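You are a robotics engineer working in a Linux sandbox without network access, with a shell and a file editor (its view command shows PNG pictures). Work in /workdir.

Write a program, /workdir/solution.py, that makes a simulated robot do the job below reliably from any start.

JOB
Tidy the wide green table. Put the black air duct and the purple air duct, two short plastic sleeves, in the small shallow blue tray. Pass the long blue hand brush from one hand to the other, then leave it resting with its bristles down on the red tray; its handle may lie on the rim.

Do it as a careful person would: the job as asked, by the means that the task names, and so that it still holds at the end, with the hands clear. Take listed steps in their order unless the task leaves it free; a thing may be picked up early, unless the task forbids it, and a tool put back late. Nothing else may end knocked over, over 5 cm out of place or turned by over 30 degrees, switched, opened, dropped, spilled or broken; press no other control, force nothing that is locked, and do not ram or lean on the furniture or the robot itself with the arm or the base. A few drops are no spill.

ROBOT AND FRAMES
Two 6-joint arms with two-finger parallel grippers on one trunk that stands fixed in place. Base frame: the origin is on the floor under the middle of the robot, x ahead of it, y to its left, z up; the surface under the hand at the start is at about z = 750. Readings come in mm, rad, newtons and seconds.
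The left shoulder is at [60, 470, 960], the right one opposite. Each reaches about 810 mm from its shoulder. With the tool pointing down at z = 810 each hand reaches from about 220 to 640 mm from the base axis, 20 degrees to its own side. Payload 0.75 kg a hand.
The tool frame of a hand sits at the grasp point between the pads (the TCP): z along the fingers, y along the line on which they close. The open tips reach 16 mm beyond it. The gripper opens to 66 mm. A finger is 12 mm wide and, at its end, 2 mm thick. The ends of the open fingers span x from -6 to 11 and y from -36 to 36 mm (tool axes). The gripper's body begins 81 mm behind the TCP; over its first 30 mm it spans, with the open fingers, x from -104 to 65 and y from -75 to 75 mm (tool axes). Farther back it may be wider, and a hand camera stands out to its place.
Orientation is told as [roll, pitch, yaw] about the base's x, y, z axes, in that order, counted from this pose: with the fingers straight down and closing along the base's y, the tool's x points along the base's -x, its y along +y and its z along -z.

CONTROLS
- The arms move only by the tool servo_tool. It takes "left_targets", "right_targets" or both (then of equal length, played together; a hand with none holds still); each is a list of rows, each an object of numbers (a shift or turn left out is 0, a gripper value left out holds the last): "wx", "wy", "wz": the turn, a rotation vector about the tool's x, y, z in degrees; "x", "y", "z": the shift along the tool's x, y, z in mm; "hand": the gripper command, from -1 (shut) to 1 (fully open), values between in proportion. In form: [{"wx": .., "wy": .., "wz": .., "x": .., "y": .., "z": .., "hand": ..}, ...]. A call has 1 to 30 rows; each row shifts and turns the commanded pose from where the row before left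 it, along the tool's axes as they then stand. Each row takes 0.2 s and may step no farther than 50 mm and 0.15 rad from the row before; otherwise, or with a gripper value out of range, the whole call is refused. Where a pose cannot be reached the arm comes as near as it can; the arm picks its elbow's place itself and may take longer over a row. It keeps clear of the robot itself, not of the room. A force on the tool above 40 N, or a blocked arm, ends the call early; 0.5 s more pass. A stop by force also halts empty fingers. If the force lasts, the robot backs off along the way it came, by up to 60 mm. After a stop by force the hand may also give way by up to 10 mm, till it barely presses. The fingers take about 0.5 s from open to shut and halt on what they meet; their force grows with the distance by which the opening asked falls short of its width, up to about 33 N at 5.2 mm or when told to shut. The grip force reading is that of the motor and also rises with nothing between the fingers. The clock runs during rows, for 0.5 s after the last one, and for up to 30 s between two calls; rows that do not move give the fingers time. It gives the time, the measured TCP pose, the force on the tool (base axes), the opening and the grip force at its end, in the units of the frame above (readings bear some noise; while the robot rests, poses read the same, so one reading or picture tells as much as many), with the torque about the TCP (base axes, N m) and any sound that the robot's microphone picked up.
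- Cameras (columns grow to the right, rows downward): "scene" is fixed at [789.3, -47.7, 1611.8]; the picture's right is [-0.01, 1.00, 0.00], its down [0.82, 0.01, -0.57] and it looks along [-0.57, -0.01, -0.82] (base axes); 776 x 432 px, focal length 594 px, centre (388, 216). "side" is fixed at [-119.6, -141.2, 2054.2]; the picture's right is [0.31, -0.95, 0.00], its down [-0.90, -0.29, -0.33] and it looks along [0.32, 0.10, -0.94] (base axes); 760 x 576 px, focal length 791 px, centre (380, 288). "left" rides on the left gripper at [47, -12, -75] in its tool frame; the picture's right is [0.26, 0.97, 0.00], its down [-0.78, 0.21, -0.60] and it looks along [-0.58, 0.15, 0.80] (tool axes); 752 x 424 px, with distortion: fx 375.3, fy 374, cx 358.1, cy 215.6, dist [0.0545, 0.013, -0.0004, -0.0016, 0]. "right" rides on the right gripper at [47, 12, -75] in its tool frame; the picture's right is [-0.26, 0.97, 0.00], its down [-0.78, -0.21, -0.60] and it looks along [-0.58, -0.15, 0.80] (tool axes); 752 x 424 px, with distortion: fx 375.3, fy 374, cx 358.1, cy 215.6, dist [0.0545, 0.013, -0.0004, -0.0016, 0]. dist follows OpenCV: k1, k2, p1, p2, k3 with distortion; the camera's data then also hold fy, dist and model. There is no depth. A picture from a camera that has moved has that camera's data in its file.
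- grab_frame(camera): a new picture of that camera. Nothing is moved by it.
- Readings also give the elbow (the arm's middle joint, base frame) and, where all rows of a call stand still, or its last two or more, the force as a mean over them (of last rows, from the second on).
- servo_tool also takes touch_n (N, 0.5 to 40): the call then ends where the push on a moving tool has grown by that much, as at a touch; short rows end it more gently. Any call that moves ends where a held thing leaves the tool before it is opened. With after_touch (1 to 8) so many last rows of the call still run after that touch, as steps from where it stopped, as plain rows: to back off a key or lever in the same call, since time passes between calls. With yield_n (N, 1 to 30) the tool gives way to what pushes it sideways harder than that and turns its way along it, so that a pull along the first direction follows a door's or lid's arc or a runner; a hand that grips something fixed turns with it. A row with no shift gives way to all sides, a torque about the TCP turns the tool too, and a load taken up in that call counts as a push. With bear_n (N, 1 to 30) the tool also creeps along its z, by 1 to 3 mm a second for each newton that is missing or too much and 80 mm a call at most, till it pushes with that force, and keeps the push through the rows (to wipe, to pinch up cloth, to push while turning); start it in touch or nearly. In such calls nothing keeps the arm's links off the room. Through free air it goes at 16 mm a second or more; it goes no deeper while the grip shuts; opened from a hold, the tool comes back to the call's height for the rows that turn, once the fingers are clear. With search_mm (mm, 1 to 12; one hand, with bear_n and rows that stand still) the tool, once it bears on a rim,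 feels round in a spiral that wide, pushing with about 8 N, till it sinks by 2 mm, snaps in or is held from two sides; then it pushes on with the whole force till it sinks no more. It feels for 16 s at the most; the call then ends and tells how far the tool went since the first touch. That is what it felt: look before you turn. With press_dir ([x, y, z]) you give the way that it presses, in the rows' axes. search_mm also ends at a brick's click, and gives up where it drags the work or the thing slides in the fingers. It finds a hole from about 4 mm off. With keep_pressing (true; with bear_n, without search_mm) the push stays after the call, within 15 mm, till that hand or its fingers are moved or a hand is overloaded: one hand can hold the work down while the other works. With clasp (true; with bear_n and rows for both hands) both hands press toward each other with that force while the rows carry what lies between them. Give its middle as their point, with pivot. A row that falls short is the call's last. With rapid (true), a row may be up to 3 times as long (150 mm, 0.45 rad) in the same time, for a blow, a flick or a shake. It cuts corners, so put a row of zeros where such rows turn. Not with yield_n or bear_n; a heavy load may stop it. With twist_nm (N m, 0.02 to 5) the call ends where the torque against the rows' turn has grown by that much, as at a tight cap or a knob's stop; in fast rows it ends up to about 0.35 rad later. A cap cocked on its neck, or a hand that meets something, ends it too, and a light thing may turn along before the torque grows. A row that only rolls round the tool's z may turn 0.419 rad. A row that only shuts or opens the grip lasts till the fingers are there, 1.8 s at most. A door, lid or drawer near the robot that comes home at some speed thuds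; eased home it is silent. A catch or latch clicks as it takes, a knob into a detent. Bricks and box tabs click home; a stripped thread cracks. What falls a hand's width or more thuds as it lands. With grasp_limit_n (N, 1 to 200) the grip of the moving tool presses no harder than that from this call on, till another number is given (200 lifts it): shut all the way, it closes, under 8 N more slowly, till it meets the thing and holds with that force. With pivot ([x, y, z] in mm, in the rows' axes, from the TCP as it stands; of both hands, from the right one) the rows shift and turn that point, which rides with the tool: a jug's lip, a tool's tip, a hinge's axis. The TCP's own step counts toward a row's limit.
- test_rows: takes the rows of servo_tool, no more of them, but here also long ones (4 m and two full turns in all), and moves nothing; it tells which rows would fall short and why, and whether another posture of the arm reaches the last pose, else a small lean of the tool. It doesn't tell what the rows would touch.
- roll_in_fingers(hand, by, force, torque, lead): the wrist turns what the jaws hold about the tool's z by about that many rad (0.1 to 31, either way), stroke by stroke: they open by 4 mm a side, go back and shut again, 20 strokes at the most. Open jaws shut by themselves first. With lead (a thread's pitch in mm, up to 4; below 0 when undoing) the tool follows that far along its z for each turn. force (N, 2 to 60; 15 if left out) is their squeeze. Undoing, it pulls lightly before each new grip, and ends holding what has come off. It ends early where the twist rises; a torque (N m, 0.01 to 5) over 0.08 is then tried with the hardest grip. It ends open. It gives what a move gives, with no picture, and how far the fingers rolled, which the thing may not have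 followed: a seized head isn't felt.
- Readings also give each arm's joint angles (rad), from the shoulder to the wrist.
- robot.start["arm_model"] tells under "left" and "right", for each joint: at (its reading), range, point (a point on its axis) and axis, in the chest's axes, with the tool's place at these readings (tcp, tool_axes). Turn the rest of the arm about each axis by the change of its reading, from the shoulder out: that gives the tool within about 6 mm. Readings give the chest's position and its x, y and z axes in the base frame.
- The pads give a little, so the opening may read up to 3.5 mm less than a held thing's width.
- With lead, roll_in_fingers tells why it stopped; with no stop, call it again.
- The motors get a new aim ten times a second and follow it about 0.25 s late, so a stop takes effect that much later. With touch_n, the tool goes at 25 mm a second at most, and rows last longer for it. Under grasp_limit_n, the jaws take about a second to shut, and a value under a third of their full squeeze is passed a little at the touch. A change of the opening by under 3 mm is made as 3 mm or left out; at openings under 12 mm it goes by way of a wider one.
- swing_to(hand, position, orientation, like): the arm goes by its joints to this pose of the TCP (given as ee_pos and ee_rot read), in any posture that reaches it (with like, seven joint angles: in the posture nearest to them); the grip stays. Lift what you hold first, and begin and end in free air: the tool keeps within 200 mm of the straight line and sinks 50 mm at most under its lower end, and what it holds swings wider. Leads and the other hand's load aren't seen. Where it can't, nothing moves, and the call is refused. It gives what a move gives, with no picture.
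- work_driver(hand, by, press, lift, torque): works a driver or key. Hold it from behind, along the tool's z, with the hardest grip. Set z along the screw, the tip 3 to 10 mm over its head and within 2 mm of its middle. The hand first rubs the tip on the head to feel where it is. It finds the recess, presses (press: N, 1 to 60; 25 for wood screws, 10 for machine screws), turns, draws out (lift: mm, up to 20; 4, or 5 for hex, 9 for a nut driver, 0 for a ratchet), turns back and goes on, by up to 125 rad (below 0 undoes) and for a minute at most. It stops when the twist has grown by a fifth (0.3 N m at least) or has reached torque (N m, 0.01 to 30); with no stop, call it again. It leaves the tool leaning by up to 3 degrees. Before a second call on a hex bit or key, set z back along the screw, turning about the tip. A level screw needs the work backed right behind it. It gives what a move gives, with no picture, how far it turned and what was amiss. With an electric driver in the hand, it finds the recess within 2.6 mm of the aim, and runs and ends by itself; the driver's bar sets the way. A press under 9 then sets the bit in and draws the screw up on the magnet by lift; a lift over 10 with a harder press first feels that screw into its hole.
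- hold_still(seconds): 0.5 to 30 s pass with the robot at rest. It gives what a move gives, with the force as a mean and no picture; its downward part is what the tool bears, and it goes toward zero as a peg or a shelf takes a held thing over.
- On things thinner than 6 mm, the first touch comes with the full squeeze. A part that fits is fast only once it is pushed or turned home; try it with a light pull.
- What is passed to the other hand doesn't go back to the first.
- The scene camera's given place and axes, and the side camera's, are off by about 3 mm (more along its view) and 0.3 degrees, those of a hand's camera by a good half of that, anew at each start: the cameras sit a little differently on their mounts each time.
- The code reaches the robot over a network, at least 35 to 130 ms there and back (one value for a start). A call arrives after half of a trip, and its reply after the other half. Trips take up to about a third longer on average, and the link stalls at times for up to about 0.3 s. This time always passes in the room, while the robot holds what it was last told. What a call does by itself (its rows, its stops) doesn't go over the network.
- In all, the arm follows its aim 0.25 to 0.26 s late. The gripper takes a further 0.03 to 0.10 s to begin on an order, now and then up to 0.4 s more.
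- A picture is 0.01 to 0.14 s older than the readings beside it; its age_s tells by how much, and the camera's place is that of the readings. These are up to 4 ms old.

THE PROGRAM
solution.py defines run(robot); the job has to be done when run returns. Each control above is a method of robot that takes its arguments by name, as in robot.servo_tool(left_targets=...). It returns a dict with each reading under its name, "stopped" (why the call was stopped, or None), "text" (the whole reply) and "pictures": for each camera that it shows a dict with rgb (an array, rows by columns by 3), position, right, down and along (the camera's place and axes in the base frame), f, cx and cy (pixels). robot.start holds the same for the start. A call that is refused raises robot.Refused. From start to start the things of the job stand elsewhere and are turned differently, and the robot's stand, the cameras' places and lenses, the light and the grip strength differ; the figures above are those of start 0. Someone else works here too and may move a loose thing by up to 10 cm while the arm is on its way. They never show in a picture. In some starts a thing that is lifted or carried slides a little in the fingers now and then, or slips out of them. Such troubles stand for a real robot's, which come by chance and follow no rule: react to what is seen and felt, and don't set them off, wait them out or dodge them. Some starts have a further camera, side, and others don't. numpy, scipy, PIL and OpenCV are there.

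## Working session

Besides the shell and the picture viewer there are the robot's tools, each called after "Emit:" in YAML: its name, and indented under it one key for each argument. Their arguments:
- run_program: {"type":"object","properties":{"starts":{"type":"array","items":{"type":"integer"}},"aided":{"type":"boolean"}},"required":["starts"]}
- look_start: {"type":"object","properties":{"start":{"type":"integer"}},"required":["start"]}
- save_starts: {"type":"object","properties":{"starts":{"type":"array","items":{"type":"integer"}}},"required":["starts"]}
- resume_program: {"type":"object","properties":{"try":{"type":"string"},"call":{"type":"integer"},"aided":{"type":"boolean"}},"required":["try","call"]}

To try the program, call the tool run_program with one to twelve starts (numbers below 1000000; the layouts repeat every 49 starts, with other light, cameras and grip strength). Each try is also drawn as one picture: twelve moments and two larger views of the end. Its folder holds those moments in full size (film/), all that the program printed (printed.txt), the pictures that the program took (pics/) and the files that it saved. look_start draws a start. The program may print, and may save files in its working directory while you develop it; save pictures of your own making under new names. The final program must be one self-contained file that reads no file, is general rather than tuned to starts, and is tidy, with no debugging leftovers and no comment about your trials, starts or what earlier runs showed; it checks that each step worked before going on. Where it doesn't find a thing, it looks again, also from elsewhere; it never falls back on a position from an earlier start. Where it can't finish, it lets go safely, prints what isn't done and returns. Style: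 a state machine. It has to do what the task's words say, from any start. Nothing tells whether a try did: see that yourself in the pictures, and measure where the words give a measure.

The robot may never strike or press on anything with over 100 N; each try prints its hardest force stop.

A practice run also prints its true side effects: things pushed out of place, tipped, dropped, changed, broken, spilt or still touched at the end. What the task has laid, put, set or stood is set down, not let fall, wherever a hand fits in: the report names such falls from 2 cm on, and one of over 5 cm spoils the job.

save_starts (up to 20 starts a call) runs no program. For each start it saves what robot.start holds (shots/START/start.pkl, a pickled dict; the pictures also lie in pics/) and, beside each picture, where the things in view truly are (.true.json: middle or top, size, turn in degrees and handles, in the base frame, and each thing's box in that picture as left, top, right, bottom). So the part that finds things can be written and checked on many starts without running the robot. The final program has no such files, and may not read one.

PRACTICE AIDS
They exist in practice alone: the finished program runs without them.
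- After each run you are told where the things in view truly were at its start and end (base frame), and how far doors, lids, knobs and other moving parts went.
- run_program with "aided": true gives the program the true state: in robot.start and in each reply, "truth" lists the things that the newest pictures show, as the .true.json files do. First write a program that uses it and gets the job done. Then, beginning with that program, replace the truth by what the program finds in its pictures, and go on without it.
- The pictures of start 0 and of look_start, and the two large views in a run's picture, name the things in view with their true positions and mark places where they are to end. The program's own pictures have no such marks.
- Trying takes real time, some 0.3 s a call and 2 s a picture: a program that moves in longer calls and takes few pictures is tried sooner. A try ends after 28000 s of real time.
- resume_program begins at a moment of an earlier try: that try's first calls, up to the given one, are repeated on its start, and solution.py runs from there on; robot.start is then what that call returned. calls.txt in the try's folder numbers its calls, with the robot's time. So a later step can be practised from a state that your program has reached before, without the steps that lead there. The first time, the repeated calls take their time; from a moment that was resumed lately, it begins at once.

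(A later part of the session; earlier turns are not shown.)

Emit:
run_program:
  starts: [4001,4106,4211,4316,4421,4526,4631,4736,4841,4946,5051,5156]

```text
start 4001: the program ran to its end; ended at 766 s after 327 calls; force stops 0; side effects: none; picture: runs/047_start4001/film.png
truly, at the start (base frame, mm): air duct middle [284.0, 70.0, 763.0], turned -14.0 degrees; blue tray middle [323.0, 171.0, 764.0], turned -172.0 degrees; air duct middle [327.0, -65.0, 763.0], turned -118.0 degrees; hand brush middle [212.0, -273.0, 789.0], turned 86.0 degrees; red reject tray middle [375.0, -250.0, 785.0], turned -90.0 degrees; trim ring middle [500.0, -358.0, 816.0], turned -90.0 degrees; air duct middle [500.0, -356.0, 799.0], turned -90.0 degrees; impeller middle [500.0, -356.0, 797.0], turned -90.0 degrees; fan power button middle [476.0, 145.0, 773.0], slid to -0.0 (shut 0.0, open 2.0); battery cell middle [495.0, 97.0, 768.0], turned -90.0 degrees; fan housing middle [495.0, 141.0, 774.0], turned -90.0 degrees; cell spring middle [495.0, 63.0, 763.0], slid to 1.3 (shut 0.0, open 3.0); motor core middle [500.0, -353.0, 772.0], turned -90.0 degrees; fan power button middle [481.0, -406.0, 773.0], slid to -0.0 (shut 0.0, open 2.0); trim ring middle [595.0, -358.0, 816.0], turned -90.0 degrees; hand fan middle [500.0, -410.0, 774.0], turned -90.0 degrees
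truly, at the end (base frame, mm): air duct middle [370.0, 172.0, 767.0], turned -2.0 degrees; blue tray middle [324.0, 170.0, 764.0], turned -171.0 degrees; air duct middle [292.0, 166.0, 767.0], turned -155.0 degrees; hand brush middle [362.0, -287.0, 802.0], turned 98.0 degrees; red reject tray middle [375.0, -250.0, 785.0], turned -90.0 degrees; trim ring middle [500.0, -358.0, 816.0], turned -90.0 degrees; air duct middle [500.0, -356.0, 799.0], turned -90.0 degrees; impeller middle [500.0, -356.0, 797.0], turned -90.0 degrees; fan power button middle [481.0, -406.0, 773.0], slid to -0.0 (shut 0.0, open 2.0); handle cover middle [500.0, -447.0, 781.0], turned -90.0 degrees; hand fan middle [500.0, -410.0, 774.0], turned -90.0 degrees; motor core middle [500.0, -353.0, 772.0], turned -90.0 degrees; handle cover middle [498.0, 286.0, 760.0], turned -6.0 degrees; handle cover middle [504.0, 288.0, 757.0], turned 7.0 degrees; handle cover middle [498.0, 288.0, 751.0], turned 4.0 degrees; handle cover middle [501.0, 286.0, 754.0], turned -3.0 degrees
truly, parts that move: fan power button slides from 0 (shut) to 2 (open) mm: -0 at the start, -0 to -0 on the way, -0 at the end; cell spring slides from 0 (shut) to 3 (open) mm: 1.3 at the start, -0 to 1.3 on the way, 1.3 at the end; motor shaft turns from 0 (shut) to 360 (open) degrees: 0 at the start, 0 to 0 on the way, 0 at the end
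The job is done.

start 4106: the program ran to its end; ended at 137 s after 114 calls; force stops 0; side effects: none; picture: runs/047_start4106/film.png
truly, at the start (base frame, mm): air duct middle [256.0, 39.0, 763.0], turned -161.0 degrees; blue tray middle [300.0, 242.0, 764.0], turned -74.0 degrees; air duct middle [404.0, -10.0, 763.0], turned -18.0 degrees; hand brush middle [293.0, -190.0, 789.0], turned -92.0 degrees; red reject tray middle [425.0, -250.0, 785.0], turned -90.0 degrees; fan power button middle [526.0, 145.0, 773.0], slid to -0.0 (shut 0.0, open 2.0); battery cell middle [545.0, 97.0, 768.0], turned -90.0 degrees; fan housing middle [545.0, 140.0, 774.0], turned -90.0 degrees; cell spring middle [545.0, 63.0, 763.0], slid to 1.3 (shut 0.0, open 3.0); trim ring middle [550.0, -359.0, 816.0], turned -90.0 degrees; air duct middle [550.0, -356.0, 799.0], turned -90.0 degrees; impeller middle [550.0, -356.0, 797.0], turned -90.0 degrees; motor lead middle [574.0, 211.0, 789.0]; fan housing middle [539.0, -120.0, 774.0], turned -95.0 degrees; fan power button middle [531.0, -406.0, 773.0], slid to -0.0 (shut 0.0, open 2.0); air duct middle [620.0, 100.0, 763.0], turned -90.0 degrees
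truly, at the end (base frame, mm): air duct middle [306.0, 199.0, 767.0], turned -176.0 degrees; blue tray middle [298.0, 244.0, 764.0], turned -74.0 degrees; air duct middle [291.0, 275.0, 767.0], turned 73.0 degrees; hand brush middle [423.0, -205.0, 803.0], turned -89.0 degrees; red reject tray middle [425.0, -250.0, 785.0], turned -90.0 degrees; trim ring middle [550.0, -359.0, 816.0], turned -90.0 degrees; air duct middle [550.0, -356.0, 799.0], turned -90.0 degrees; fan power button middle [531.0, -406.0, 773.0], slid to -0.0 (shut 0.0, open 2.0); impeller middle [550.0, -356.0, 797.0], turned -90.0 degrees; handle cover middle [550.0, -447.0, 781.0], turned -90.0 degrees; hand fan middle [550.0, -411.0, 774.0], turned -90.0 degrees; handle cover middle [548.0, 286.0, 760.0], turned -6.0 degrees; handle cover middle [554.0, 288.0, 757.0], turned 7.0 degrees; handle cover middle [548.0, 288.0, 751.0], turned 4.0 degrees; trim ring middle [645.0, -358.0, 816.0], turned -90.0 degrees; fan power button middle [625.0, -406.0, 773.0], slid to -0.0 (shut 0.0, open 2.0)
truly, parts that move: fan power button slides from 0 (shut) to 2 (open) mm: -0 at the start, -0 to -0 on the way, -0 at the end; cell spring slides from 0 (shut) to 3 (open) mm: 1.3 at the start, -0 to 1.3 on the way, -0 at the end; motor shaft turns from 0 (shut) to 360 (open) degrees: 0 at the start, 0 to 0 on the way, 0 at the end
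The job is done.

start 4211: the program ran to its end; ended at 162 s after 123 calls; force stops 0; side effects: none; picture: runs/047_start4211/film.png
truly, at the start (base frame, mm): air duct middle [329.0, 118.0, 763.0], turned 64.0 degrees; blue tray middle [298.0, 304.0, 764.0], turned -57.0 degrees; air duct middle [446.0, 122.0, 763.0], turned 39.0 degrees; hand brush middle [275.0, -111.0, 789.0], turned -97.0 degrees; red reject tray middle [425.0, -150.0, 785.0], turned -90.0 degrees; fan power button middle [526.0, 245.0, 773.0], slid to -0.0 (shut 0.0, open 2.0); motor lead middle [573.0, 311.0, 789.0]; fan housing middle [545.0, 241.0, 774.0], turned -90.0 degrees; battery cell middle [545.0, 197.0, 768.0], turned -90.0 degrees; fan power button middle [520.0, -14.0, 773.0], slid to -0.0 (shut 0.0, open 2.0); handle cover middle [548.0, 386.0, 760.0], turned -6.0 degrees; cell spring middle [533.0, -96.0, 764.0], slid to -0.0 (shut 0.0, open 3.0); handle cover middle [554.0, 388.0, 757.0], turned 7.0 degrees; impeller middle [622.0, 305.0, 789.0], turned -90.0 degrees; handle cover middle [551.0, 386.0, 754.0], turned -3.0 degrees; handle cover middle [548.0, 388.0, 751.0], turned 4.0 degrees
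truly, at the end (base frame, mm): air duct middle [319.0, 274.0, 767.0], turned 127.0 degrees; blue tray middle [299.0, 302.0, 764.0], turned -57.0 degrees; air duct middle [282.0, 328.0, 767.0], turned 135.0 degrees; hand brush middle [428.0, -101.0, 803.0], turned -90.0 degrees; red reject tray middle [425.0, -150.0, 785.0], turned -90.0 degrees; handle cover middle [550.0, -347.0, 781.0], turned -90.0 degrees; fan power button middle [531.0, -306.0, 773.0], slid to -0.0 (shut 0.0, open 2.0); trim ring middle [550.0, -258.0, 816.0], turned -90.0 degrees; hand fan middle [550.0, -310.0, 774.0], turned -90.0 degrees; air duct middle [550.0, -256.0, 799.0], turned -90.0 degrees; impeller middle [550.0, -256.0, 797.0], turned -90.0 degrees; fan housing middle [545.0, 244.0, 774.0], turned -92.0 degrees; battery cell middle [543.0, 201.0, 768.0], turned -92.0 degrees; fan power button middle [625.0, -306.0, 773.0], slid to -0.0 (shut 0.0, open 2.0); handle cover middle [645.0, -347.0, 781.0], turned -90.0 degrees; trim ring middle [645.0, -258.0, 816.0], turned -90.0 degrees
truly, parts that move: fan power button slides from 0 (shut) to 2 (open) mm: -0 at the start, -0 to -0 on the way, -0 at the end; cell spring slides from 0 (shut) to 3 (open) mm: -0 at the start, -0 to 1.4 on the way, -0 at the end; motor shaft turns from 0 (shut) to 360 (open) degrees: 0 at the start, 0 to 0 on the way, 0 at the end
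The job is done.

start 4316: the program ran to its end; ended at 169 s after 122 calls; force stops 0; side effects: none; picture: runs/047_start4316/film.png
truly, at the start (base frame, mm): air duct middle [269.0, 145.0, 763.0], turned 136.0 degrees; blue tray middle [337.0, 260.0, 764.0], turned -171.0 degrees; air duct middle [440.0, 51.0, 763.0], turned 60.0 degrees; hand brush middle [277.0, -348.0, 789.0], turned 87.0 degrees; red reject tray middle [425.0, -250.0, 785.0], turned -90.0 degrees; trim ring middle [550.0, -359.0, 816.0], turned -90.0 degrees; air duct middle [550.0, -356.0, 799.0], turned -90.0 degrees; impeller middle [550.0, -356.0, 797.0], turned -90.0 degrees; fan housing middle [539.0, -120.0, 774.0], turned -95.0 degrees; fan power button middle [526.0, 145.0, 773.0], slid to -0.0 (shut 0.0, open 2.0); fan housing middle [545.0, 140.0, 774.0], turned -90.0 degrees; battery cell middle [545.0, 97.0, 768.0], turned -90.0 degrees; impeller middle [605.0, -210.0, 757.0], turned -90.0 degrees; hand fan middle [550.0, -411.0, 774.0], turned -90.0 degrees; trim ring middle [645.0, -358.0, 816.0], turned -90.0 degrees; air duct middle [645.0, -356.0, 799.0], turned -90.0 degrees
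truly, at the end (base frame, mm): air duct middle [369.0, 263.0, 767.0], turned 144.0 degrees; blue tray middle [337.0, 260.0, 764.0], turned -171.0 degrees; air duct middle [304.0, 253.0, 767.0], turned 9.0 degrees; hand brush middle [392.0, -176.0, 806.0], turned -83.0 degrees; red reject tray middle [425.0, -250.0, 785.0], turned -90.0 degrees; trim ring middle [550.0, -359.0, 816.0], turned -90.0 degrees; fan power button middle [531.0, -406.0, 773.0], slid to -0.0 (shut 0.0, open 2.0); air duct middle [550.0, -356.0, 799.0], turned -90.0 degrees; impeller middle [550.0, -356.0, 797.0], turned -90.0 degrees; handle cover middle [550.0, -447.0, 781.0], turned -90.0 degrees; hand fan middle [550.0, -411.0, 774.0], turned -90.0 degrees; handle cover middle [548.0, 286.0, 760.0], turned -6.0 degrees; handle cover middle [554.0, 288.0, 757.0], turned 7.0 degrees; handle cover middle [548.0, 288.0, 751.0], turned 4.0 degrees; handle cover middle [551.0, 286.0, 754.0], turned -3.0 degrees; trim ring middle [645.0, -358.0, 816.0], turned -90.0 degrees
truly, parts that move: fan power button slides from 0 (shut) to 2 (open) mm: -0 at the start, -0 to -0 on the way, -0 at the end; motor shaft turns from 0 (shut) to 360 (open) degrees: 0 at the start, 0 to 0 on the way, 0 at the end; cell spring slides from 0 (shut) to 3 (open) mm: 1.3 at the start, 1.3 to 1.3 on the way, 1.3 at the end
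The job is done.

start 4421: the program ran to its end; ended at 153 s after 123 calls; force stops 0; side effects: none; picture: runs/047_start4421/film.png
truly, at the start (base frame, mm): air duct middle [263.0, -33.0, 763.0], turned -64.0 degrees; blue tray middle [395.0, 291.0, 764.0], turned 59.0 degrees; air duct middle [401.0, 54.0, 763.0], turned -146.0 degrees; hand brush middle [264.0, -277.0, 789.0], turned 79.0 degrees; red reject tray middle [425.0, -200.0, 785.0], turned -90.0 degrees; fan power button middle [526.0, 195.0, 773.0], slid to -0.0 (shut 0.0, open 2.0); cell spring middle [545.0, 113.0, 763.0], slid to 1.3 (shut 0.0, open 3.0); battery cell middle [545.0, 147.0, 768.0], turned -90.0 degrees; fan power button middle [520.0, -64.0, 773.0], slid to -0.0 (shut 0.0, open 2.0); fan housing middle [545.0, 191.0, 774.0], turned -90.0 degrees; fan housing middle [539.0, -70.0, 774.0], turned -95.0 degrees; cell spring middle [533.0, -146.0, 764.0], slid to -0.0 (shut 0.0, open 3.0); trim ring middle [550.0, -308.0, 816.0], turned -90.0 degrees; air duct middle [550.0, -306.0, 799.0], turned -90.0 degrees; impeller middle [550.0, -306.0, 797.0], turned -90.0 degrees; motor shaft middle [622.0, -5.0, 780.0], turned to 0.0 degrees (shut 0.0, open 360.0)
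truly, at the end (base frame, mm): air duct middle [373.0, 261.0, 767.0], turned -33.0 degrees; blue tray middle [390.0, 287.0, 764.0], turned 59.0 degrees; air duct middle [407.0, 315.0, 767.0], turned -89.0 degrees; hand brush middle [394.0, -159.0, 802.0], turned -81.0 degrees; red reject tray middle [425.0, -200.0, 785.0], turned -90.0 degrees; trim ring middle [550.0, -308.0, 816.0], turned -90.0 degrees; fan power button middle [531.0, -356.0, 773.0], slid to -0.0 (shut 0.0, open 2.0); handle cover middle [550.0, -397.0, 781.0], turned -90.0 degrees; air duct middle [550.0, -306.0, 799.0], turned -90.0 degrees; impeller middle [550.0, -306.0, 797.0], turned -90.0 degrees; hand fan middle [550.0, -360.0, 774.0], turned -90.0 degrees; handle cover middle [548.0, 336.0, 760.0], turned -6.0 degrees; handle cover middle [554.0, 338.0, 757.0], turned 7.0 degrees; handle cover middle [548.0, 338.0, 751.0], turned 4.0 degrees; fan housing middle [545.0, 191.0, 774.0], turned -90.0 degrees; fan power button middle [625.0, -356.0, 773.0], slid to -0.0 (shut 0.0, open 2.0)
truly, parts that move: fan power button slides from 0 (shut) to 2 (open) mm: -0 at the start, -0 to -0 on the way, -0 at the end; cell spring slides from 0 (shut) to 3 (open) mm: 1.3 at the start, -0 to 1.3 on the way, -0 at the end; motor shaft turns from 0 (shut) to 360 (open) degrees: 0 at the start, 0 to 0 on the way, 0 at the end
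The job is done.

start 4526: the program ran to its end; ended at 146 s after 114 calls; force stops 0; side effects: none; picture: runs/047_start4526/film.png
truly, at the start (base frame, mm): air duct middle [342.0, 52.0, 763.0], turned -168.0 degrees; blue tray middle [328.0, 220.0, 764.0], turned -169.0 degrees; air duct middle [420.0, 63.0, 763.0], turned -12.0 degrees; hand brush middle [286.0, -151.0, 789.0], turned -98.0 degrees; red reject tray middle [425.0, -200.0, 785.0], turned -90.0 degrees; fan power button middle [526.0, 195.0, 773.0], slid to -0.0 (shut 0.0, open 2.0); battery cell middle [545.0, 147.0, 768.0], turned -90.0 degrees; cell spring middle [545.0, 113.0, 763.0], slid to 1.3 (shut 0.0, open 3.0); fan housing middle [545.0, 191.0, 774.0], turned -90.0 degrees; fan power button middle [520.0, -64.0, 773.0], slid to -0.0 (shut 0.0, open 2.0); cell spring middle [533.0, -146.0, 764.0], slid to -0.0 (shut 0.0, open 3.0); fan housing middle [539.0, -70.0, 774.0], turned -95.0 degrees; trim ring middle [550.0, -308.0, 816.0], turned -90.0 degrees; air duct middle [550.0, -306.0, 799.0], turned -90.0 degrees; impeller middle [550.0, -306.0, 797.0], turned -90.0 degrees; motor shaft middle [622.0, -5.0, 780.0], turned to 0.0 degrees (shut 0.0, open 360.0)
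truly, at the end (base frame, mm): air duct middle [361.0, 225.0, 767.0], turned -142.0 degrees; blue tray middle [328.0, 219.0, 764.0], turned -169.0 degrees; air duct middle [296.0, 208.0, 767.0], turned -78.0 degrees; hand brush middle [422.0, -154.0, 803.0], turned -89.0 degrees; red reject tray middle [425.0, -200.0, 785.0], turned -90.0 degrees; trim ring middle [550.0, -308.0, 816.0], turned -90.0 degrees; fan power button middle [531.0, -356.0, 773.0], slid to -0.0 (shut 0.0, open 2.0); handle cover middle [550.0, -397.0, 781.0], turned -90.0 degrees; air duct middle [550.0, -306.0, 799.0], turned -90.0 degrees; impeller middle [550.0, -306.0, 797.0], turned -90.0 degrees; hand fan middle [550.0, -360.0, 774.0], turned -90.0 degrees; handle cover middle [548.0, 336.0, 760.0], turned -6.0 degrees; handle cover middle [554.0, 338.0, 757.0], turned 7.0 degrees; handle cover middle [548.0, 338.0, 751.0], turned 4.0 degrees; handle cover middle [551.0, 336.0, 754.0], turned -3.0 degrees; fan power button middle [625.0, -356.0, 773.0], slid to -0.0 (shut 0.0, open 2.0)
truly, parts that move: fan power button slides from 0 (shut) to 2 (open) mm: -0 at the start, -0 to -0 on the way, -0 at the end; cell spring slides from 0 (shut) to 3 (open) mm: 1.3 at the start, -0 to 1.3 on the way, -0 at the end; motor shaft turns from 0 (shut) to 360 (open) degrees: 0 at the start, 0 to 0 on the way, 0 at the end
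The job is done.

start 4631: the program ran to its end; ended at 187 s after 139 calls; force stops 0; side effects: none; picture: runs/047_start4631/film.png
truly, at the start (base frame, mm): air duct middle [268.0, 261.0, 763.0], turned 9.0 degrees; blue tray middle [380.0, 280.0, 764.0], turned -90.0 degrees; air duct middle [279.0, 140.0, 763.0], turned -153.0 degrees; hand brush middle [260.0, -89.0, 789.0], turned -90.0 degrees; red reject tray middle [375.0, -150.0, 785.0], turned -90.0 degrees; fan power button middle [476.0, 245.0, 773.0], slid to -0.0 (shut 0.0, open 2.0); fan housing middle [495.0, 241.0, 774.0], turned -90.0 degrees; battery cell middle [495.0, 197.0, 768.0], turned -90.0 degrees; fan power button middle [470.0, -14.0, 773.0], slid to -0.0 (shut 0.0, open 2.0); motor lead middle [523.0, 311.0, 789.0]; fan housing middle [489.0, -20.0, 774.0], turned -95.0 degrees; cell spring middle [483.0, -96.0, 764.0], slid to -0.0 (shut 0.0, open 3.0); impeller middle [572.0, 305.0, 789.0], turned -90.0 degrees; trim ring middle [500.0, -258.0, 816.0], turned -90.0 degrees; air duct middle [570.0, 200.0, 763.0], turned -90.0 degrees; handle cover middle [498.0, 386.0, 760.0], turned -6.0 degrees
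truly, at the end (base frame, mm): air duct middle [381.0, 247.0, 767.0], turned 40.0 degrees; blue tray middle [379.0, 281.0, 764.0], turned -90.0 degrees; air duct middle [382.0, 312.0, 767.0], turned -62.0 degrees; hand brush middle [375.0, -99.0, 803.0], turned -90.0 degrees; red reject tray middle [375.0, -150.0, 785.0], turned -90.0 degrees; handle cover middle [500.0, -347.0, 781.0], turned -90.0 degrees; fan power button middle [481.0, -306.0, 773.0], slid to -0.0 (shut 0.0, open 2.0); trim ring middle [500.0, -258.0, 816.0], turned -90.0 degrees; handle cover middle [498.0, 386.0, 760.0], turned -6.0 degrees; handle cover middle [504.0, 388.0, 757.0], turned 7.0 degrees; handle cover middle [501.0, 386.0, 754.0], turned -3.0 degrees; handle cover middle [498.0, 388.0, 751.0], turned 4.0 degrees; hand fan middle [500.0, -310.0, 774.0], turned -90.0 degrees; air duct middle [500.0, -256.0, 799.0], turned -90.0 degrees; impeller middle [500.0, -256.0, 797.0], turned -90.0 degrees; fan housing middle [495.0, 241.0, 774.0], turned -90.0 degrees
truly, parts that move: fan power button slides from 0 (shut) to 2 (open) mm: -0 at the start, -0 to -0 on the way, -0 at the end; cell spring slides from 0 (shut) to 3 (open) mm: -0 at the start, -0 to 1.3 on the way, -0 at the end; motor shaft turns from 0 (shut) to 360 (open) degrees: 0 at the start, 0 to 0 on the way, 0 at the end
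The job is done.

start 4736: the program ran to its end; ended at 204 s after 137 calls; force stops 0; side effects: none; picture: runs/047_start4736/film.png
truly, at the start (base frame, mm): air duct middle [284.0, 70.0, 763.0], turned -14.0 degrees; blue tray middle [323.0, 171.0, 764.0], turned -172.0 degrees; air duct middle [327.0, -65.0, 763.0], turned -118.0 degrees; hand brush middle [212.0, -273.0, 789.0], turned 86.0 degrees; red reject tray middle [375.0, -250.0, 785.0], turned -90.0 degrees; fan power button middle [476.0, 145.0, 773.0], slid to -0.0 (shut 0.0, open 2.0); trim ring middle [500.0, -358.0, 816.0], turned -90.0 degrees; battery cell middle [495.0, 97.0, 768.0], turned -90.0 degrees; fan housing middle [495.0, 140.0, 774.0], turned -90.0 degrees; fan housing middle [489.0, -120.0, 774.0], turned -95.0 degrees; cell spring middle [495.0, 63.0, 763.0], slid to 1.3 (shut 0.0, open 3.0); air duct middle [500.0, -356.0, 799.0], turned -90.0 degrees; impeller middle [500.0, -356.0, 797.0], turned -90.0 degrees; motor lead middle [524.0, 211.0, 789.0]; impeller middle [555.0, -210.0, 757.0], turned -90.0 degrees; air duct middle [570.0, 100.0, 763.0], turned -90.0 degrees
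truly, at the end (base frame, mm): air duct middle [354.0, 173.0, 767.0], turned -6.0 degrees; blue tray middle [317.0, 170.0, 764.0], turned -171.0 degrees; air duct middle [288.0, 165.0, 767.0], turned -112.0 degrees; hand brush middle [377.0, -284.0, 801.0], turned 105.0 degrees; red reject tray middle [375.0, -250.0, 785.0], turned -90.0 degrees; trim ring middle [500.0, -358.0, 816.0], turned -90.0 degrees; air duct middle [500.0, -356.0, 799.0], turned -90.0 degrees; impeller middle [500.0, -356.0, 797.0], turned -90.0 degrees; fan power button middle [481.0, -406.0, 773.0], slid to -0.0 (shut 0.0, open 2.0); handle cover middle [500.0, -447.0, 781.0], turned -90.0 degrees; hand fan middle [500.0, -411.0, 774.0], turned -90.0 degrees; motor core middle [500.0, -353.0, 772.0], turned -90.0 degrees; handle cover middle [498.0, 286.0, 760.0], turned -6.0 degrees; handle cover middle [504.0, 288.0, 757.0], turned 7.0 degrees; handle cover middle [498.0, 288.0, 751.0], turned 4.0 degrees; handle cover middle [501.0, 286.0, 754.0], turned -3.0 degrees
truly, parts that move: fan power button slides from 0 (shut) to 2 (open) mm: -0 at the start, -0 to -0 on the way, -0 at the end; cell spring slides from 0 (shut) to 3 (open) mm: 1.3 at the start, -0 to 1.3 on the way, 1.3 at the end; motor shaft turns from 0 (shut) to 360 (open) degrees: 0 at the start, 0 to 0 on the way, 0 at the end
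The job is done.

start 4841: the program ran to its end; ended at 145 s after 120 calls; force stops 0; side effects: none; picture: runs/047_start4841/film.png
truly, at the start (base frame, mm): air duct middle [256.0, 39.0, 763.0], turned -161.0 degrees; blue tray middle [300.0, 242.0, 764.0], turned -74.0 degrees; air duct middle [404.0, -10.0, 763.0], turned -18.0 degrees; hand brush middle [293.0, -190.0, 789.0], turned -92.0 degrees; red reject tray middle [425.0, -250.0, 785.0], turned -90.0 degrees; fan power button middle [520.0, -115.0, 773.0], slid to -0.0 (shut 0.0, open 2.0); fan housing middle [539.0, -120.0, 774.0], turned -95.0 degrees; trim ring middle [550.0, -359.0, 816.0], turned -90.0 degrees; fan power button middle [526.0, 145.0, 773.0], slid to -0.0 (shut 0.0, open 2.0); air duct middle [550.0, -356.0, 799.0], turned -90.0 degrees; impeller middle [550.0, -356.0, 797.0], turned -90.0 degrees; battery cell middle [545.0, 97.0, 768.0], turned -90.0 degrees; cell spring middle [545.0, 63.0, 763.0], slid to 1.3 (shut 0.0, open 3.0); fan housing middle [545.0, 140.0, 774.0], turned -90.0 degrees; impeller middle [605.0, -210.0, 757.0], turned -90.0 degrees; hand fan middle [550.0, -411.0, 774.0], turned -90.0 degrees
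truly, at the end (base frame, mm): air duct middle [306.0, 210.0, 767.0], turned 110.0 degrees; blue tray middle [300.0, 242.0, 764.0], turned -74.0 degrees; air duct middle [287.0, 273.0, 767.0], turned -138.0 degrees; hand brush middle [423.0, -206.0, 803.0], turned -90.0 degrees; red reject tray middle [425.0, -250.0, 785.0], turned -90.0 degrees; trim ring middle [550.0, -359.0, 816.0], turned -90.0 degrees; air duct middle [550.0, -356.0, 799.0], turned -90.0 degrees; fan power button middle [531.0, -406.0, 773.0], slid to -0.0 (shut 0.0, open 2.0); impeller middle [550.0, -356.0, 797.0], turned -90.0 degrees; handle cover middle [550.0, -447.0, 781.0], turned -90.0 degrees; hand fan middle [550.0, -411.0, 774.0], turned -90.0 degrees; handle cover middle [548.0, 286.0, 760.0], turned -6.0 degrees; handle cover middle [554.0, 288.0, 757.0], turned 7.0 degrees; handle cover middle [548.0, 288.0, 751.0], turned 4.0 degrees; handle cover middle [551.0, 286.0, 754.0], turned -3.0 degrees; trim ring middle [645.0, -358.0, 816.0], turned -90.0 degrees
truly, parts that move: fan power button slides from 0 (shut) to 2 (open) mm: -0 at the start, -0 to -0 on the way, -0 at the end; cell spring slides from 0 (shut) to 3 (open) mm: 1.3 at the start, 1.3 to 1.3 on the way, 1.3 at the end; motor shaft turns from 0 (shut) to 360 (open) degrees: 0 at the start, 0 to 0 on the way, 0 at the end
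The job is done.

start 4946: the program ran to its end; ended at 189 s after 153 calls; force stops 0; side effects: none; picture: runs/047_start4946/film.png
truly, at the start (base frame, mm): air duct middle [329.0, 118.0, 763.0], turned 64.0 degrees; blue tray middle [298.0, 304.0, 764.0], turned -57.0 degrees; air duct middle [446.0, 122.0, 763.0], turned 39.0 degrees; hand brush middle [275.0, -111.0, 789.0], turned -97.0 degrees; red reject tray middle [425.0, -150.0, 785.0], turned -90.0 degrees; fan power button middle [520.0, -14.0, 773.0], slid to -0.0 (shut 0.0, open 2.0); cell spring middle [533.0, -96.0, 764.0], slid to -0.0 (shut 0.0, open 3.0); fan housing middle [539.0, -20.0, 774.0], turned -95.0 degrees; trim ring middle [550.0, -258.0, 816.0], turned -90.0 degrees; air duct middle [550.0, -256.0, 799.0], turned -90.0 degrees; impeller middle [550.0, -256.0, 797.0], turned -90.0 degrees; impeller middle [605.0, -110.0, 757.0], turned -90.0 degrees; motor shaft middle [622.0, 45.0, 780.0], turned to 0.0 degrees (shut 0.0, open 360.0); motor core middle [622.0, 45.0, 764.0], turned -90.0 degrees; air duct middle [642.0, -35.0, 763.0], turned -90.0 degrees; hand fan middle [550.0, -310.0, 774.0], turned -90.0 degrees
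truly, at the end (base frame, mm): air duct middle [316.0, 274.0, 767.0], turned 114.0 degrees; blue tray middle [297.0, 300.0, 764.0], turned -55.0 degrees; air duct middle [273.0, 327.0, 767.0], turned 147.0 degrees; hand brush middle [424.0, -110.0, 802.0], turned -90.0 degrees; red reject tray middle [425.0, -150.0, 785.0], turned -90.0 degrees; handle cover middle [550.0, -347.0, 781.0], turned -90.0 degrees; fan power button middle [531.0, -306.0, 773.0], slid to -0.0 (shut 0.0, open 2.0); trim ring middle [550.0, -258.0, 816.0], turned -90.0 degrees; handle cover middle [548.0, 386.0, 760.0], turned -6.0 degrees; hand fan middle [550.0, -310.0, 774.0], turned -90.0 degrees; air duct middle [550.0, -256.0, 799.0], turned -90.0 degrees; impeller middle [550.0, -256.0, 797.0], turned -90.0 degrees; handle cover middle [548.0, 388.0, 751.0], turned 4.0 degrees; handle cover middle [554.0, 388.0, 757.0], turned 7.0 degrees; handle cover middle [551.0, 386.0, 754.0], turned -3.0 degrees; motor lead middle [573.0, 311.0, 789.0]
truly, parts that move: fan power button slides from 0 (shut) to 2 (open) mm: -0 at the start, -0 to -0 on the way, -0 at the end; cell spring slides from 0 (shut) to 3 (open) mm: -0 at the start, -0 to 1.3 on the way, -0 at the end; motor shaft turns from 0 (shut) to 360 (open) degrees: 0 at the start, 0 to 0 on the way, 0 at the end
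The job is done.

start 5051: the program ran to its end; ended at 155 s after 115 calls; force stops 0; side effects: none; picture: runs/047_start5051/film.png
truly, at the start (base frame, mm): air duct middle [269.0, 145.0, 763.0], turned 136.0 degrees; blue tray middle [337.0, 260.0, 764.0], turned -171.0 degrees; air duct middle [440.0, 51.0, 763.0], turned 60.0 degrees; hand brush middle [277.0, -348.0, 789.0], turned 87.0 degrees; red reject tray middle [425.0, -250.0, 785.0], turned -90.0 degrees; fan power button middle [526.0, 145.0, 773.0], slid to -0.0 (shut 0.0, open 2.0); battery cell middle [545.0, 97.0, 768.0], turned -90.0 degrees; fan housing middle [545.0, 140.0, 774.0], turned -90.0 degrees; cell spring middle [545.0, 63.0, 763.0], slid to 1.3 (shut 0.0, open 3.0); motor lead middle [574.0, 211.0, 789.0]; fan power button middle [520.0, -115.0, 773.0], slid to -0.0 (shut 0.0, open 2.0); fan housing middle [539.0, -120.0, 774.0], turned -95.0 degrees; air duct middle [620.0, 100.0, 763.0], turned -90.0 degrees; impeller middle [622.0, 205.0, 789.0], turned -90.0 degrees; handle cover middle [548.0, 286.0, 760.0], turned -6.0 degrees; handle cover middle [551.0, 286.0, 754.0], turned -3.0 degrees
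truly, at the end (base frame, mm): air duct middle [368.0, 263.0, 767.0], turned 145.0 degrees; blue tray middle [338.0, 259.0, 764.0], turned -171.0 degrees; air duct middle [308.0, 250.0, 767.0], turned 69.0 degrees; hand brush middle [384.0, -179.0, 805.0], turned -66.0 degrees; red reject tray middle [425.0, -250.0, 785.0], turned -90.0 degrees; trim ring middle [550.0, -359.0, 816.0], turned -90.0 degrees; air duct middle [550.0, -356.0, 799.0], turned -90.0 degrees; fan power button middle [531.0, -406.0, 773.0], slid to -0.0 (shut 0.0, open 2.0); impeller middle [550.0, -356.0, 797.0], turned -90.0 degrees; handle cover middle [550.0, -447.0, 781.0], turned -90.0 degrees; hand fan middle [550.0, -411.0, 774.0], turned -90.0 degrees; handle cover middle [548.0, 286.0, 760.0], turned -6.0 degrees; handle cover middle [554.0, 288.0, 757.0], turned 7.0 degrees; handle cover middle [548.0, 288.0, 751.0], turned 4.0 degrees; handle cover middle [551.0, 286.0, 754.0], turned -3.0 degrees; trim ring middle [645.0, -358.0, 816.0], turned -90.0 degrees
truly, parts that move: fan power button slides from 0 (shut) to 2 (open) mm: -0 at the start, -0 to -0 on the way, -0 at the end; cell spring slides from 0 (shut) to 3 (open) mm: 1.3 at the start, 1.3 to 1.3 on the way, 1.3 at the end; motor shaft turns from 0 (shut) to 360 (open) degrees: 0 at the start, 0 to 0 on the way, 0 at the end
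The job is done.

start 5156: the program ran to its end; ended at 157 s after 129 calls; force stops 0; side effects: none; picture: runs/047_start5156/film.png
truly, at the start (base frame, mm): air duct middle [263.0, -33.0, 763.0], turned -64.0 degrees; blue tray middle [395.0, 291.0, 764.0], turned 59.0 degrees; air duct middle [401.0, 54.0, 763.0], turned -146.0 degrees; hand brush middle [264.0, -277.0, 789.0], turned 79.0 degrees; red reject tray middle [425.0, -200.0, 785.0], turned -90.0 degrees; trim ring middle [550.0, -309.0, 816.0], turned -90.0 degrees; air duct middle [550.0, -306.0, 799.0], turned -90.0 degrees; impeller middle [550.0, -306.0, 797.0], turned -90.0 degrees; fan power button middle [531.0, -356.0, 773.0], slid to -0.0 (shut 0.0, open 2.0); fan housing middle [539.0, -70.0, 774.0], turned -95.0 degrees; hand fan middle [550.0, -361.0, 774.0], turned -90.0 degrees; handle cover middle [550.0, -397.0, 781.0], turned -90.0 degrees; trim ring middle [645.0, -308.0, 816.0], turned -90.0 degrees; impeller middle [605.0, -160.0, 757.0], turned -90.0 degrees; air duct middle [645.0, -306.0, 799.0], turned -90.0 degrees; impeller middle [645.0, -306.0, 797.0], turned -90.0 degrees
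truly, at the end (base frame, mm): air duct middle [377.0, 263.0, 767.0], turned -70.0 degrees; blue tray middle [395.0, 291.0, 764.0], turned 59.0 degrees; air duct middle [411.0, 319.0, 767.0], turned -88.0 degrees; hand brush middle [391.0, -157.0, 802.0], turned -82.0 degrees; red reject tray middle [425.0, -200.0, 785.0], turned -90.0 degrees; trim ring middle [550.0, -309.0, 816.0], turned -90.0 degrees; fan power button middle [531.0, -356.0, 773.0], slid to -0.0 (shut 0.0, open 2.0); handle cover middle [550.0, -397.0, 781.0], turned -90.0 degrees; air duct middle [550.0, -306.0, 799.0], turned -90.0 degrees; impeller middle [550.0, -306.0, 797.0], turned -90.0 degrees; hand fan middle [550.0, -361.0, 774.0], turned -90.0 degrees; handle cover middle [548.0, 336.0, 760.0], turned -6.0 degrees; handle cover middle [554.0, 338.0, 757.0], turned 7.0 degrees; handle cover middle [548.0, 338.0, 751.0], turned 4.0 degrees; handle cover middle [551.0, 336.0, 754.0], turned -3.0 degrees; fan housing middle [545.0, 190.0, 774.0], turned -90.0 degrees
truly, parts that move: fan power button slides from 0 (shut) to 2 (open) mm: -0 at the start, -0 to -0 on the way, -0 at the end; motor shaft turns from 0 (shut) to 360 (open) degrees: 0 at the start, 0 to 0 on the way, 0 at the end; cell spring slides from 0 (shut) to 3 (open) mm: 1.3 at the start, 1.3 to 1.3 on the way, 1.3 at the end
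The job is done.
```

```bash
cd /workdir && cmp solution.py /tmp/solution_final_v2.py && echo same; ls runs | tail -15; ls runs/047_start4001 | head -30
```

```text
same
046_start3574
046_start3575
046_start3576
047_start4001
047_start4106
047_start4211
047_start4316
047_start4421
047_start4526
047_start4631
047_start4736
047_start4841
047_start4946
047_start5051
047_start5156
calls.txt
film
film.png
pics
printed.txt
solution.py
```

View /workdir/runs/047_start4001/film.png

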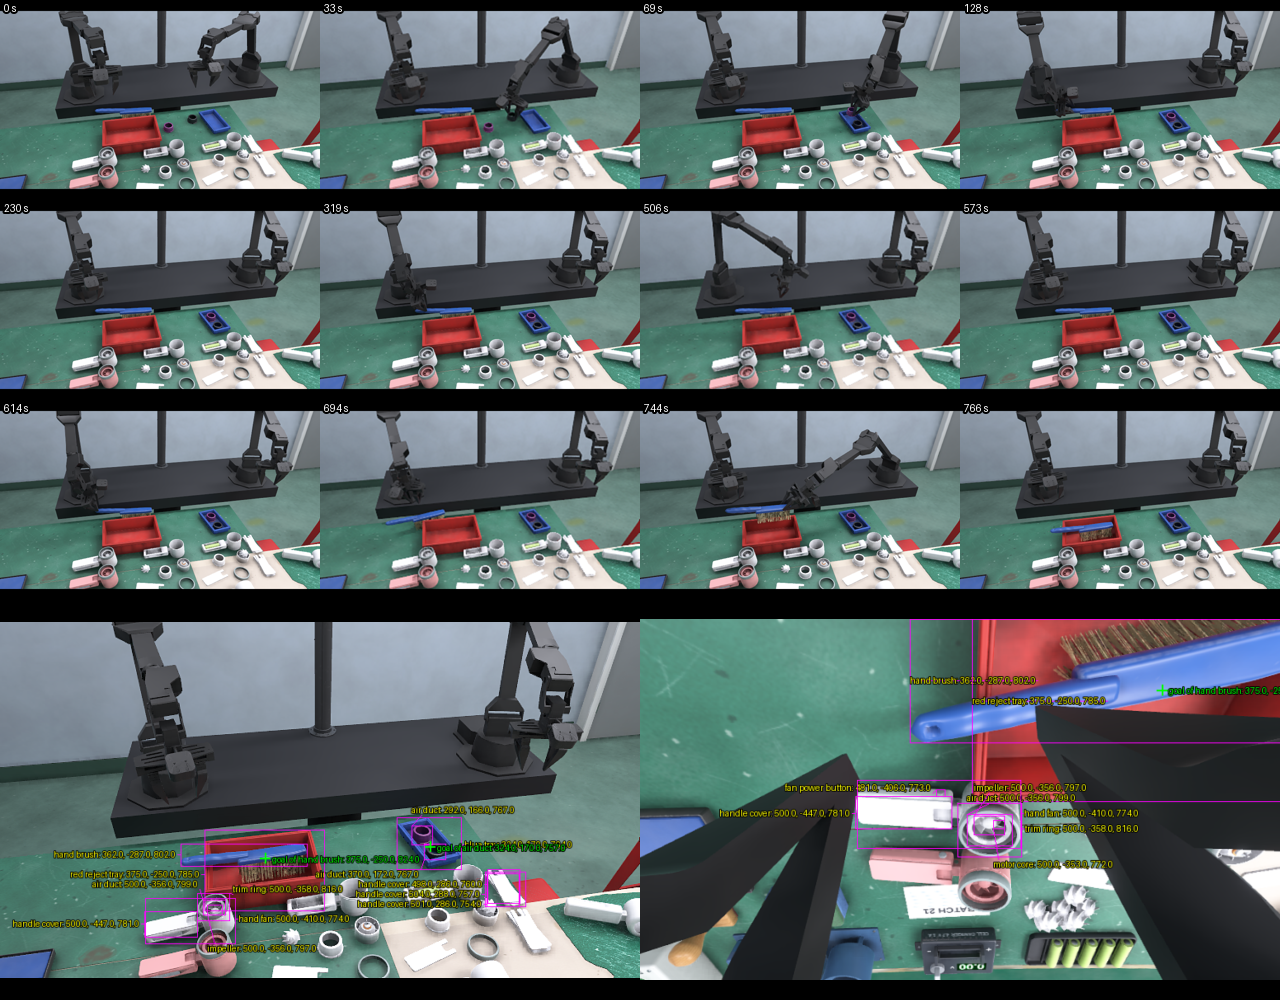

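```bash
cd /workdir && cat runs/047_start4001/printed.txt; wc -l runs/047_start4001/calls.txt; cut -c1-170 runs/047_start4001/calls.txt | sed -n 60,200p
```

```text
The job is done.
327 runs/047_start4001/calls.txt
60 78.2 s servo_tool
61 79.2 s servo_tool
62 79.2 s grab_frame
63 80.7 s grab_frame
64 80.8 s grab_frame
65 81.2 s grab_frame
66 115.8 s servo_tool
67 118.4 s servo_tool
68 118.5 s grab_frame
69 119.8 s grab_frame
70 119.9 s grab_frame
71 121.5 s servo_tool
72 122.8 s servo_tool
73 122.8 s grab_frame
74 124.5 s grab_frame
75 124.6 s grab_frame
76 126.0 s servo_tool
77 126.8 s servo_tool
78 126.9 s grab_frame
79 128.5 s grab_frame
80 128.6 s grab_frame
81 130.2 s servo_tool
82 131.7 s hold_still
83 132.7 s servo_tool
84 134.1 s servo_tool
85 135.0 s servo_tool
86 137.5 s servo_tool
87 138.3 s grab_frame
88 138.4 s grab_frame
89 170.8 s servo_tool
90 170.8 s grab_frame
91 172.4 s servo_tool
92 173.6 s servo_tool
93 173.7 s grab_frame
94 175.2 s servo_tool
95 175.2 s grab_frame
96 176.8 s servo_tool
97 178.3 s hold_still
98 179.1 s servo_tool
99 180.5 s servo_tool
100 182.9 s servo_tool
101 183.7 s grab_frame
102 183.8 s grab_frame
103 216.4 s servo_tool
104 216.5 s grab_frame
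105 218.0 s servo_tool
106 219.4 s servo_tool
107 219.4 s grab_frame
108 220.9 s servo_tool
109 221.0 s grab_frame
110 222.6 s servo_tool
111 224.2 s hold_still
112 225.1 s servo_tool
113 226.5 s servo_tool
114 228.9 s servo_tool
115 229.8 s grab_frame
116 230.1 s grab_frame
117 262.7 s servo_tool
118 262.7 s grab_frame
119 264.2 s servo_tool
120 265.6 s servo_tool
121 265.6 s grab_frame
122 267.1 s servo_tool
123 267.1 s grab_frame
124 268.8 s servo_tool
125 270.4 s hold_still
126 271.4 s servo_tool
127 272.8 s servo_tool
128 275.2 s servo_tool
129 276.2 s grab_frame
130 276.3 s grab_frame
131 308.9 s servo_tool
132 309.0 s grab_frame
133 310.6 s grab_frame
134 310.7 s grab_frame
135 312.4 s servo_tool
136 313.5 s servo_tool
137 313.6 s grab_frame
138 315.2 s grab_frame
139 315.4 s grab_frame
140 316.9 s servo_tool
141 316.9 s grab_frame
142 318.7 s grab_frame
143 318.8 s grab_frame
144 320.6 s servo_tool
145 322.2 s hold_still
146 323.1 s servo_tool
147 324.5 s servo_tool
148 327.0 s servo_tool
149 328.0 s grab_frame
150 328.1 s grab_frame
151 360.5 s servo_tool
152 360.6 s grab_frame
153 362.4 s servo_tool
154 362.5 s grab_frame
155 363.8 s servo_tool
156 364.6 s servo_tool
157 364.6 s grab_frame
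158 366.2 s servo_tool
159 367.7 s hold_still
160 368.7 s servo_tool
161 370.1 s servo_tool
162 370.9 s servo_tool
163 373.5 s servo_tool
164 374.4 s grab_frame
165 374.5 s grab_frame
166 407.0 s servo_tool
167 407.1 s grab_frame
168 408.6 s servo_tool
169 410.0 s servo_tool
170 410.1 s grab_frame
171 411.5 s servo_tool
172 411.6 s grab_frame
173 413.1 s servo_tool
174 414.7 s hold_still
175 415.5 s servo_tool
176 416.9 s servo_tool
177 419.3 s servo_tool
178 420.1 s grab_frame
179 420.2 s grab_frame
180 455.9 s servo_tool
181 456.0 s grab_frame
182 457.8 s servo_tool
183 457.9 s grab_frame
184 459.3 s servo_tool
185 460.1 s servo_tool
186 460.9 s servo_tool
187 461.0 s grab_frame
188 462.5 s servo_tool
189 464.1 s hold_still
190 465.0 s servo_tool
191 466.4 s servo_tool
192 467.3 s servo_tool
193 472.7 s servo_tool
194 473.5 s grab_frame
195 473.6 s grab_frame
196 506.2 s servo_tool
197 506.2 s grab_frame
198 507.8 s servo_tool
199 509.2 s servo_tool
200 509.2 s grab_frame
```

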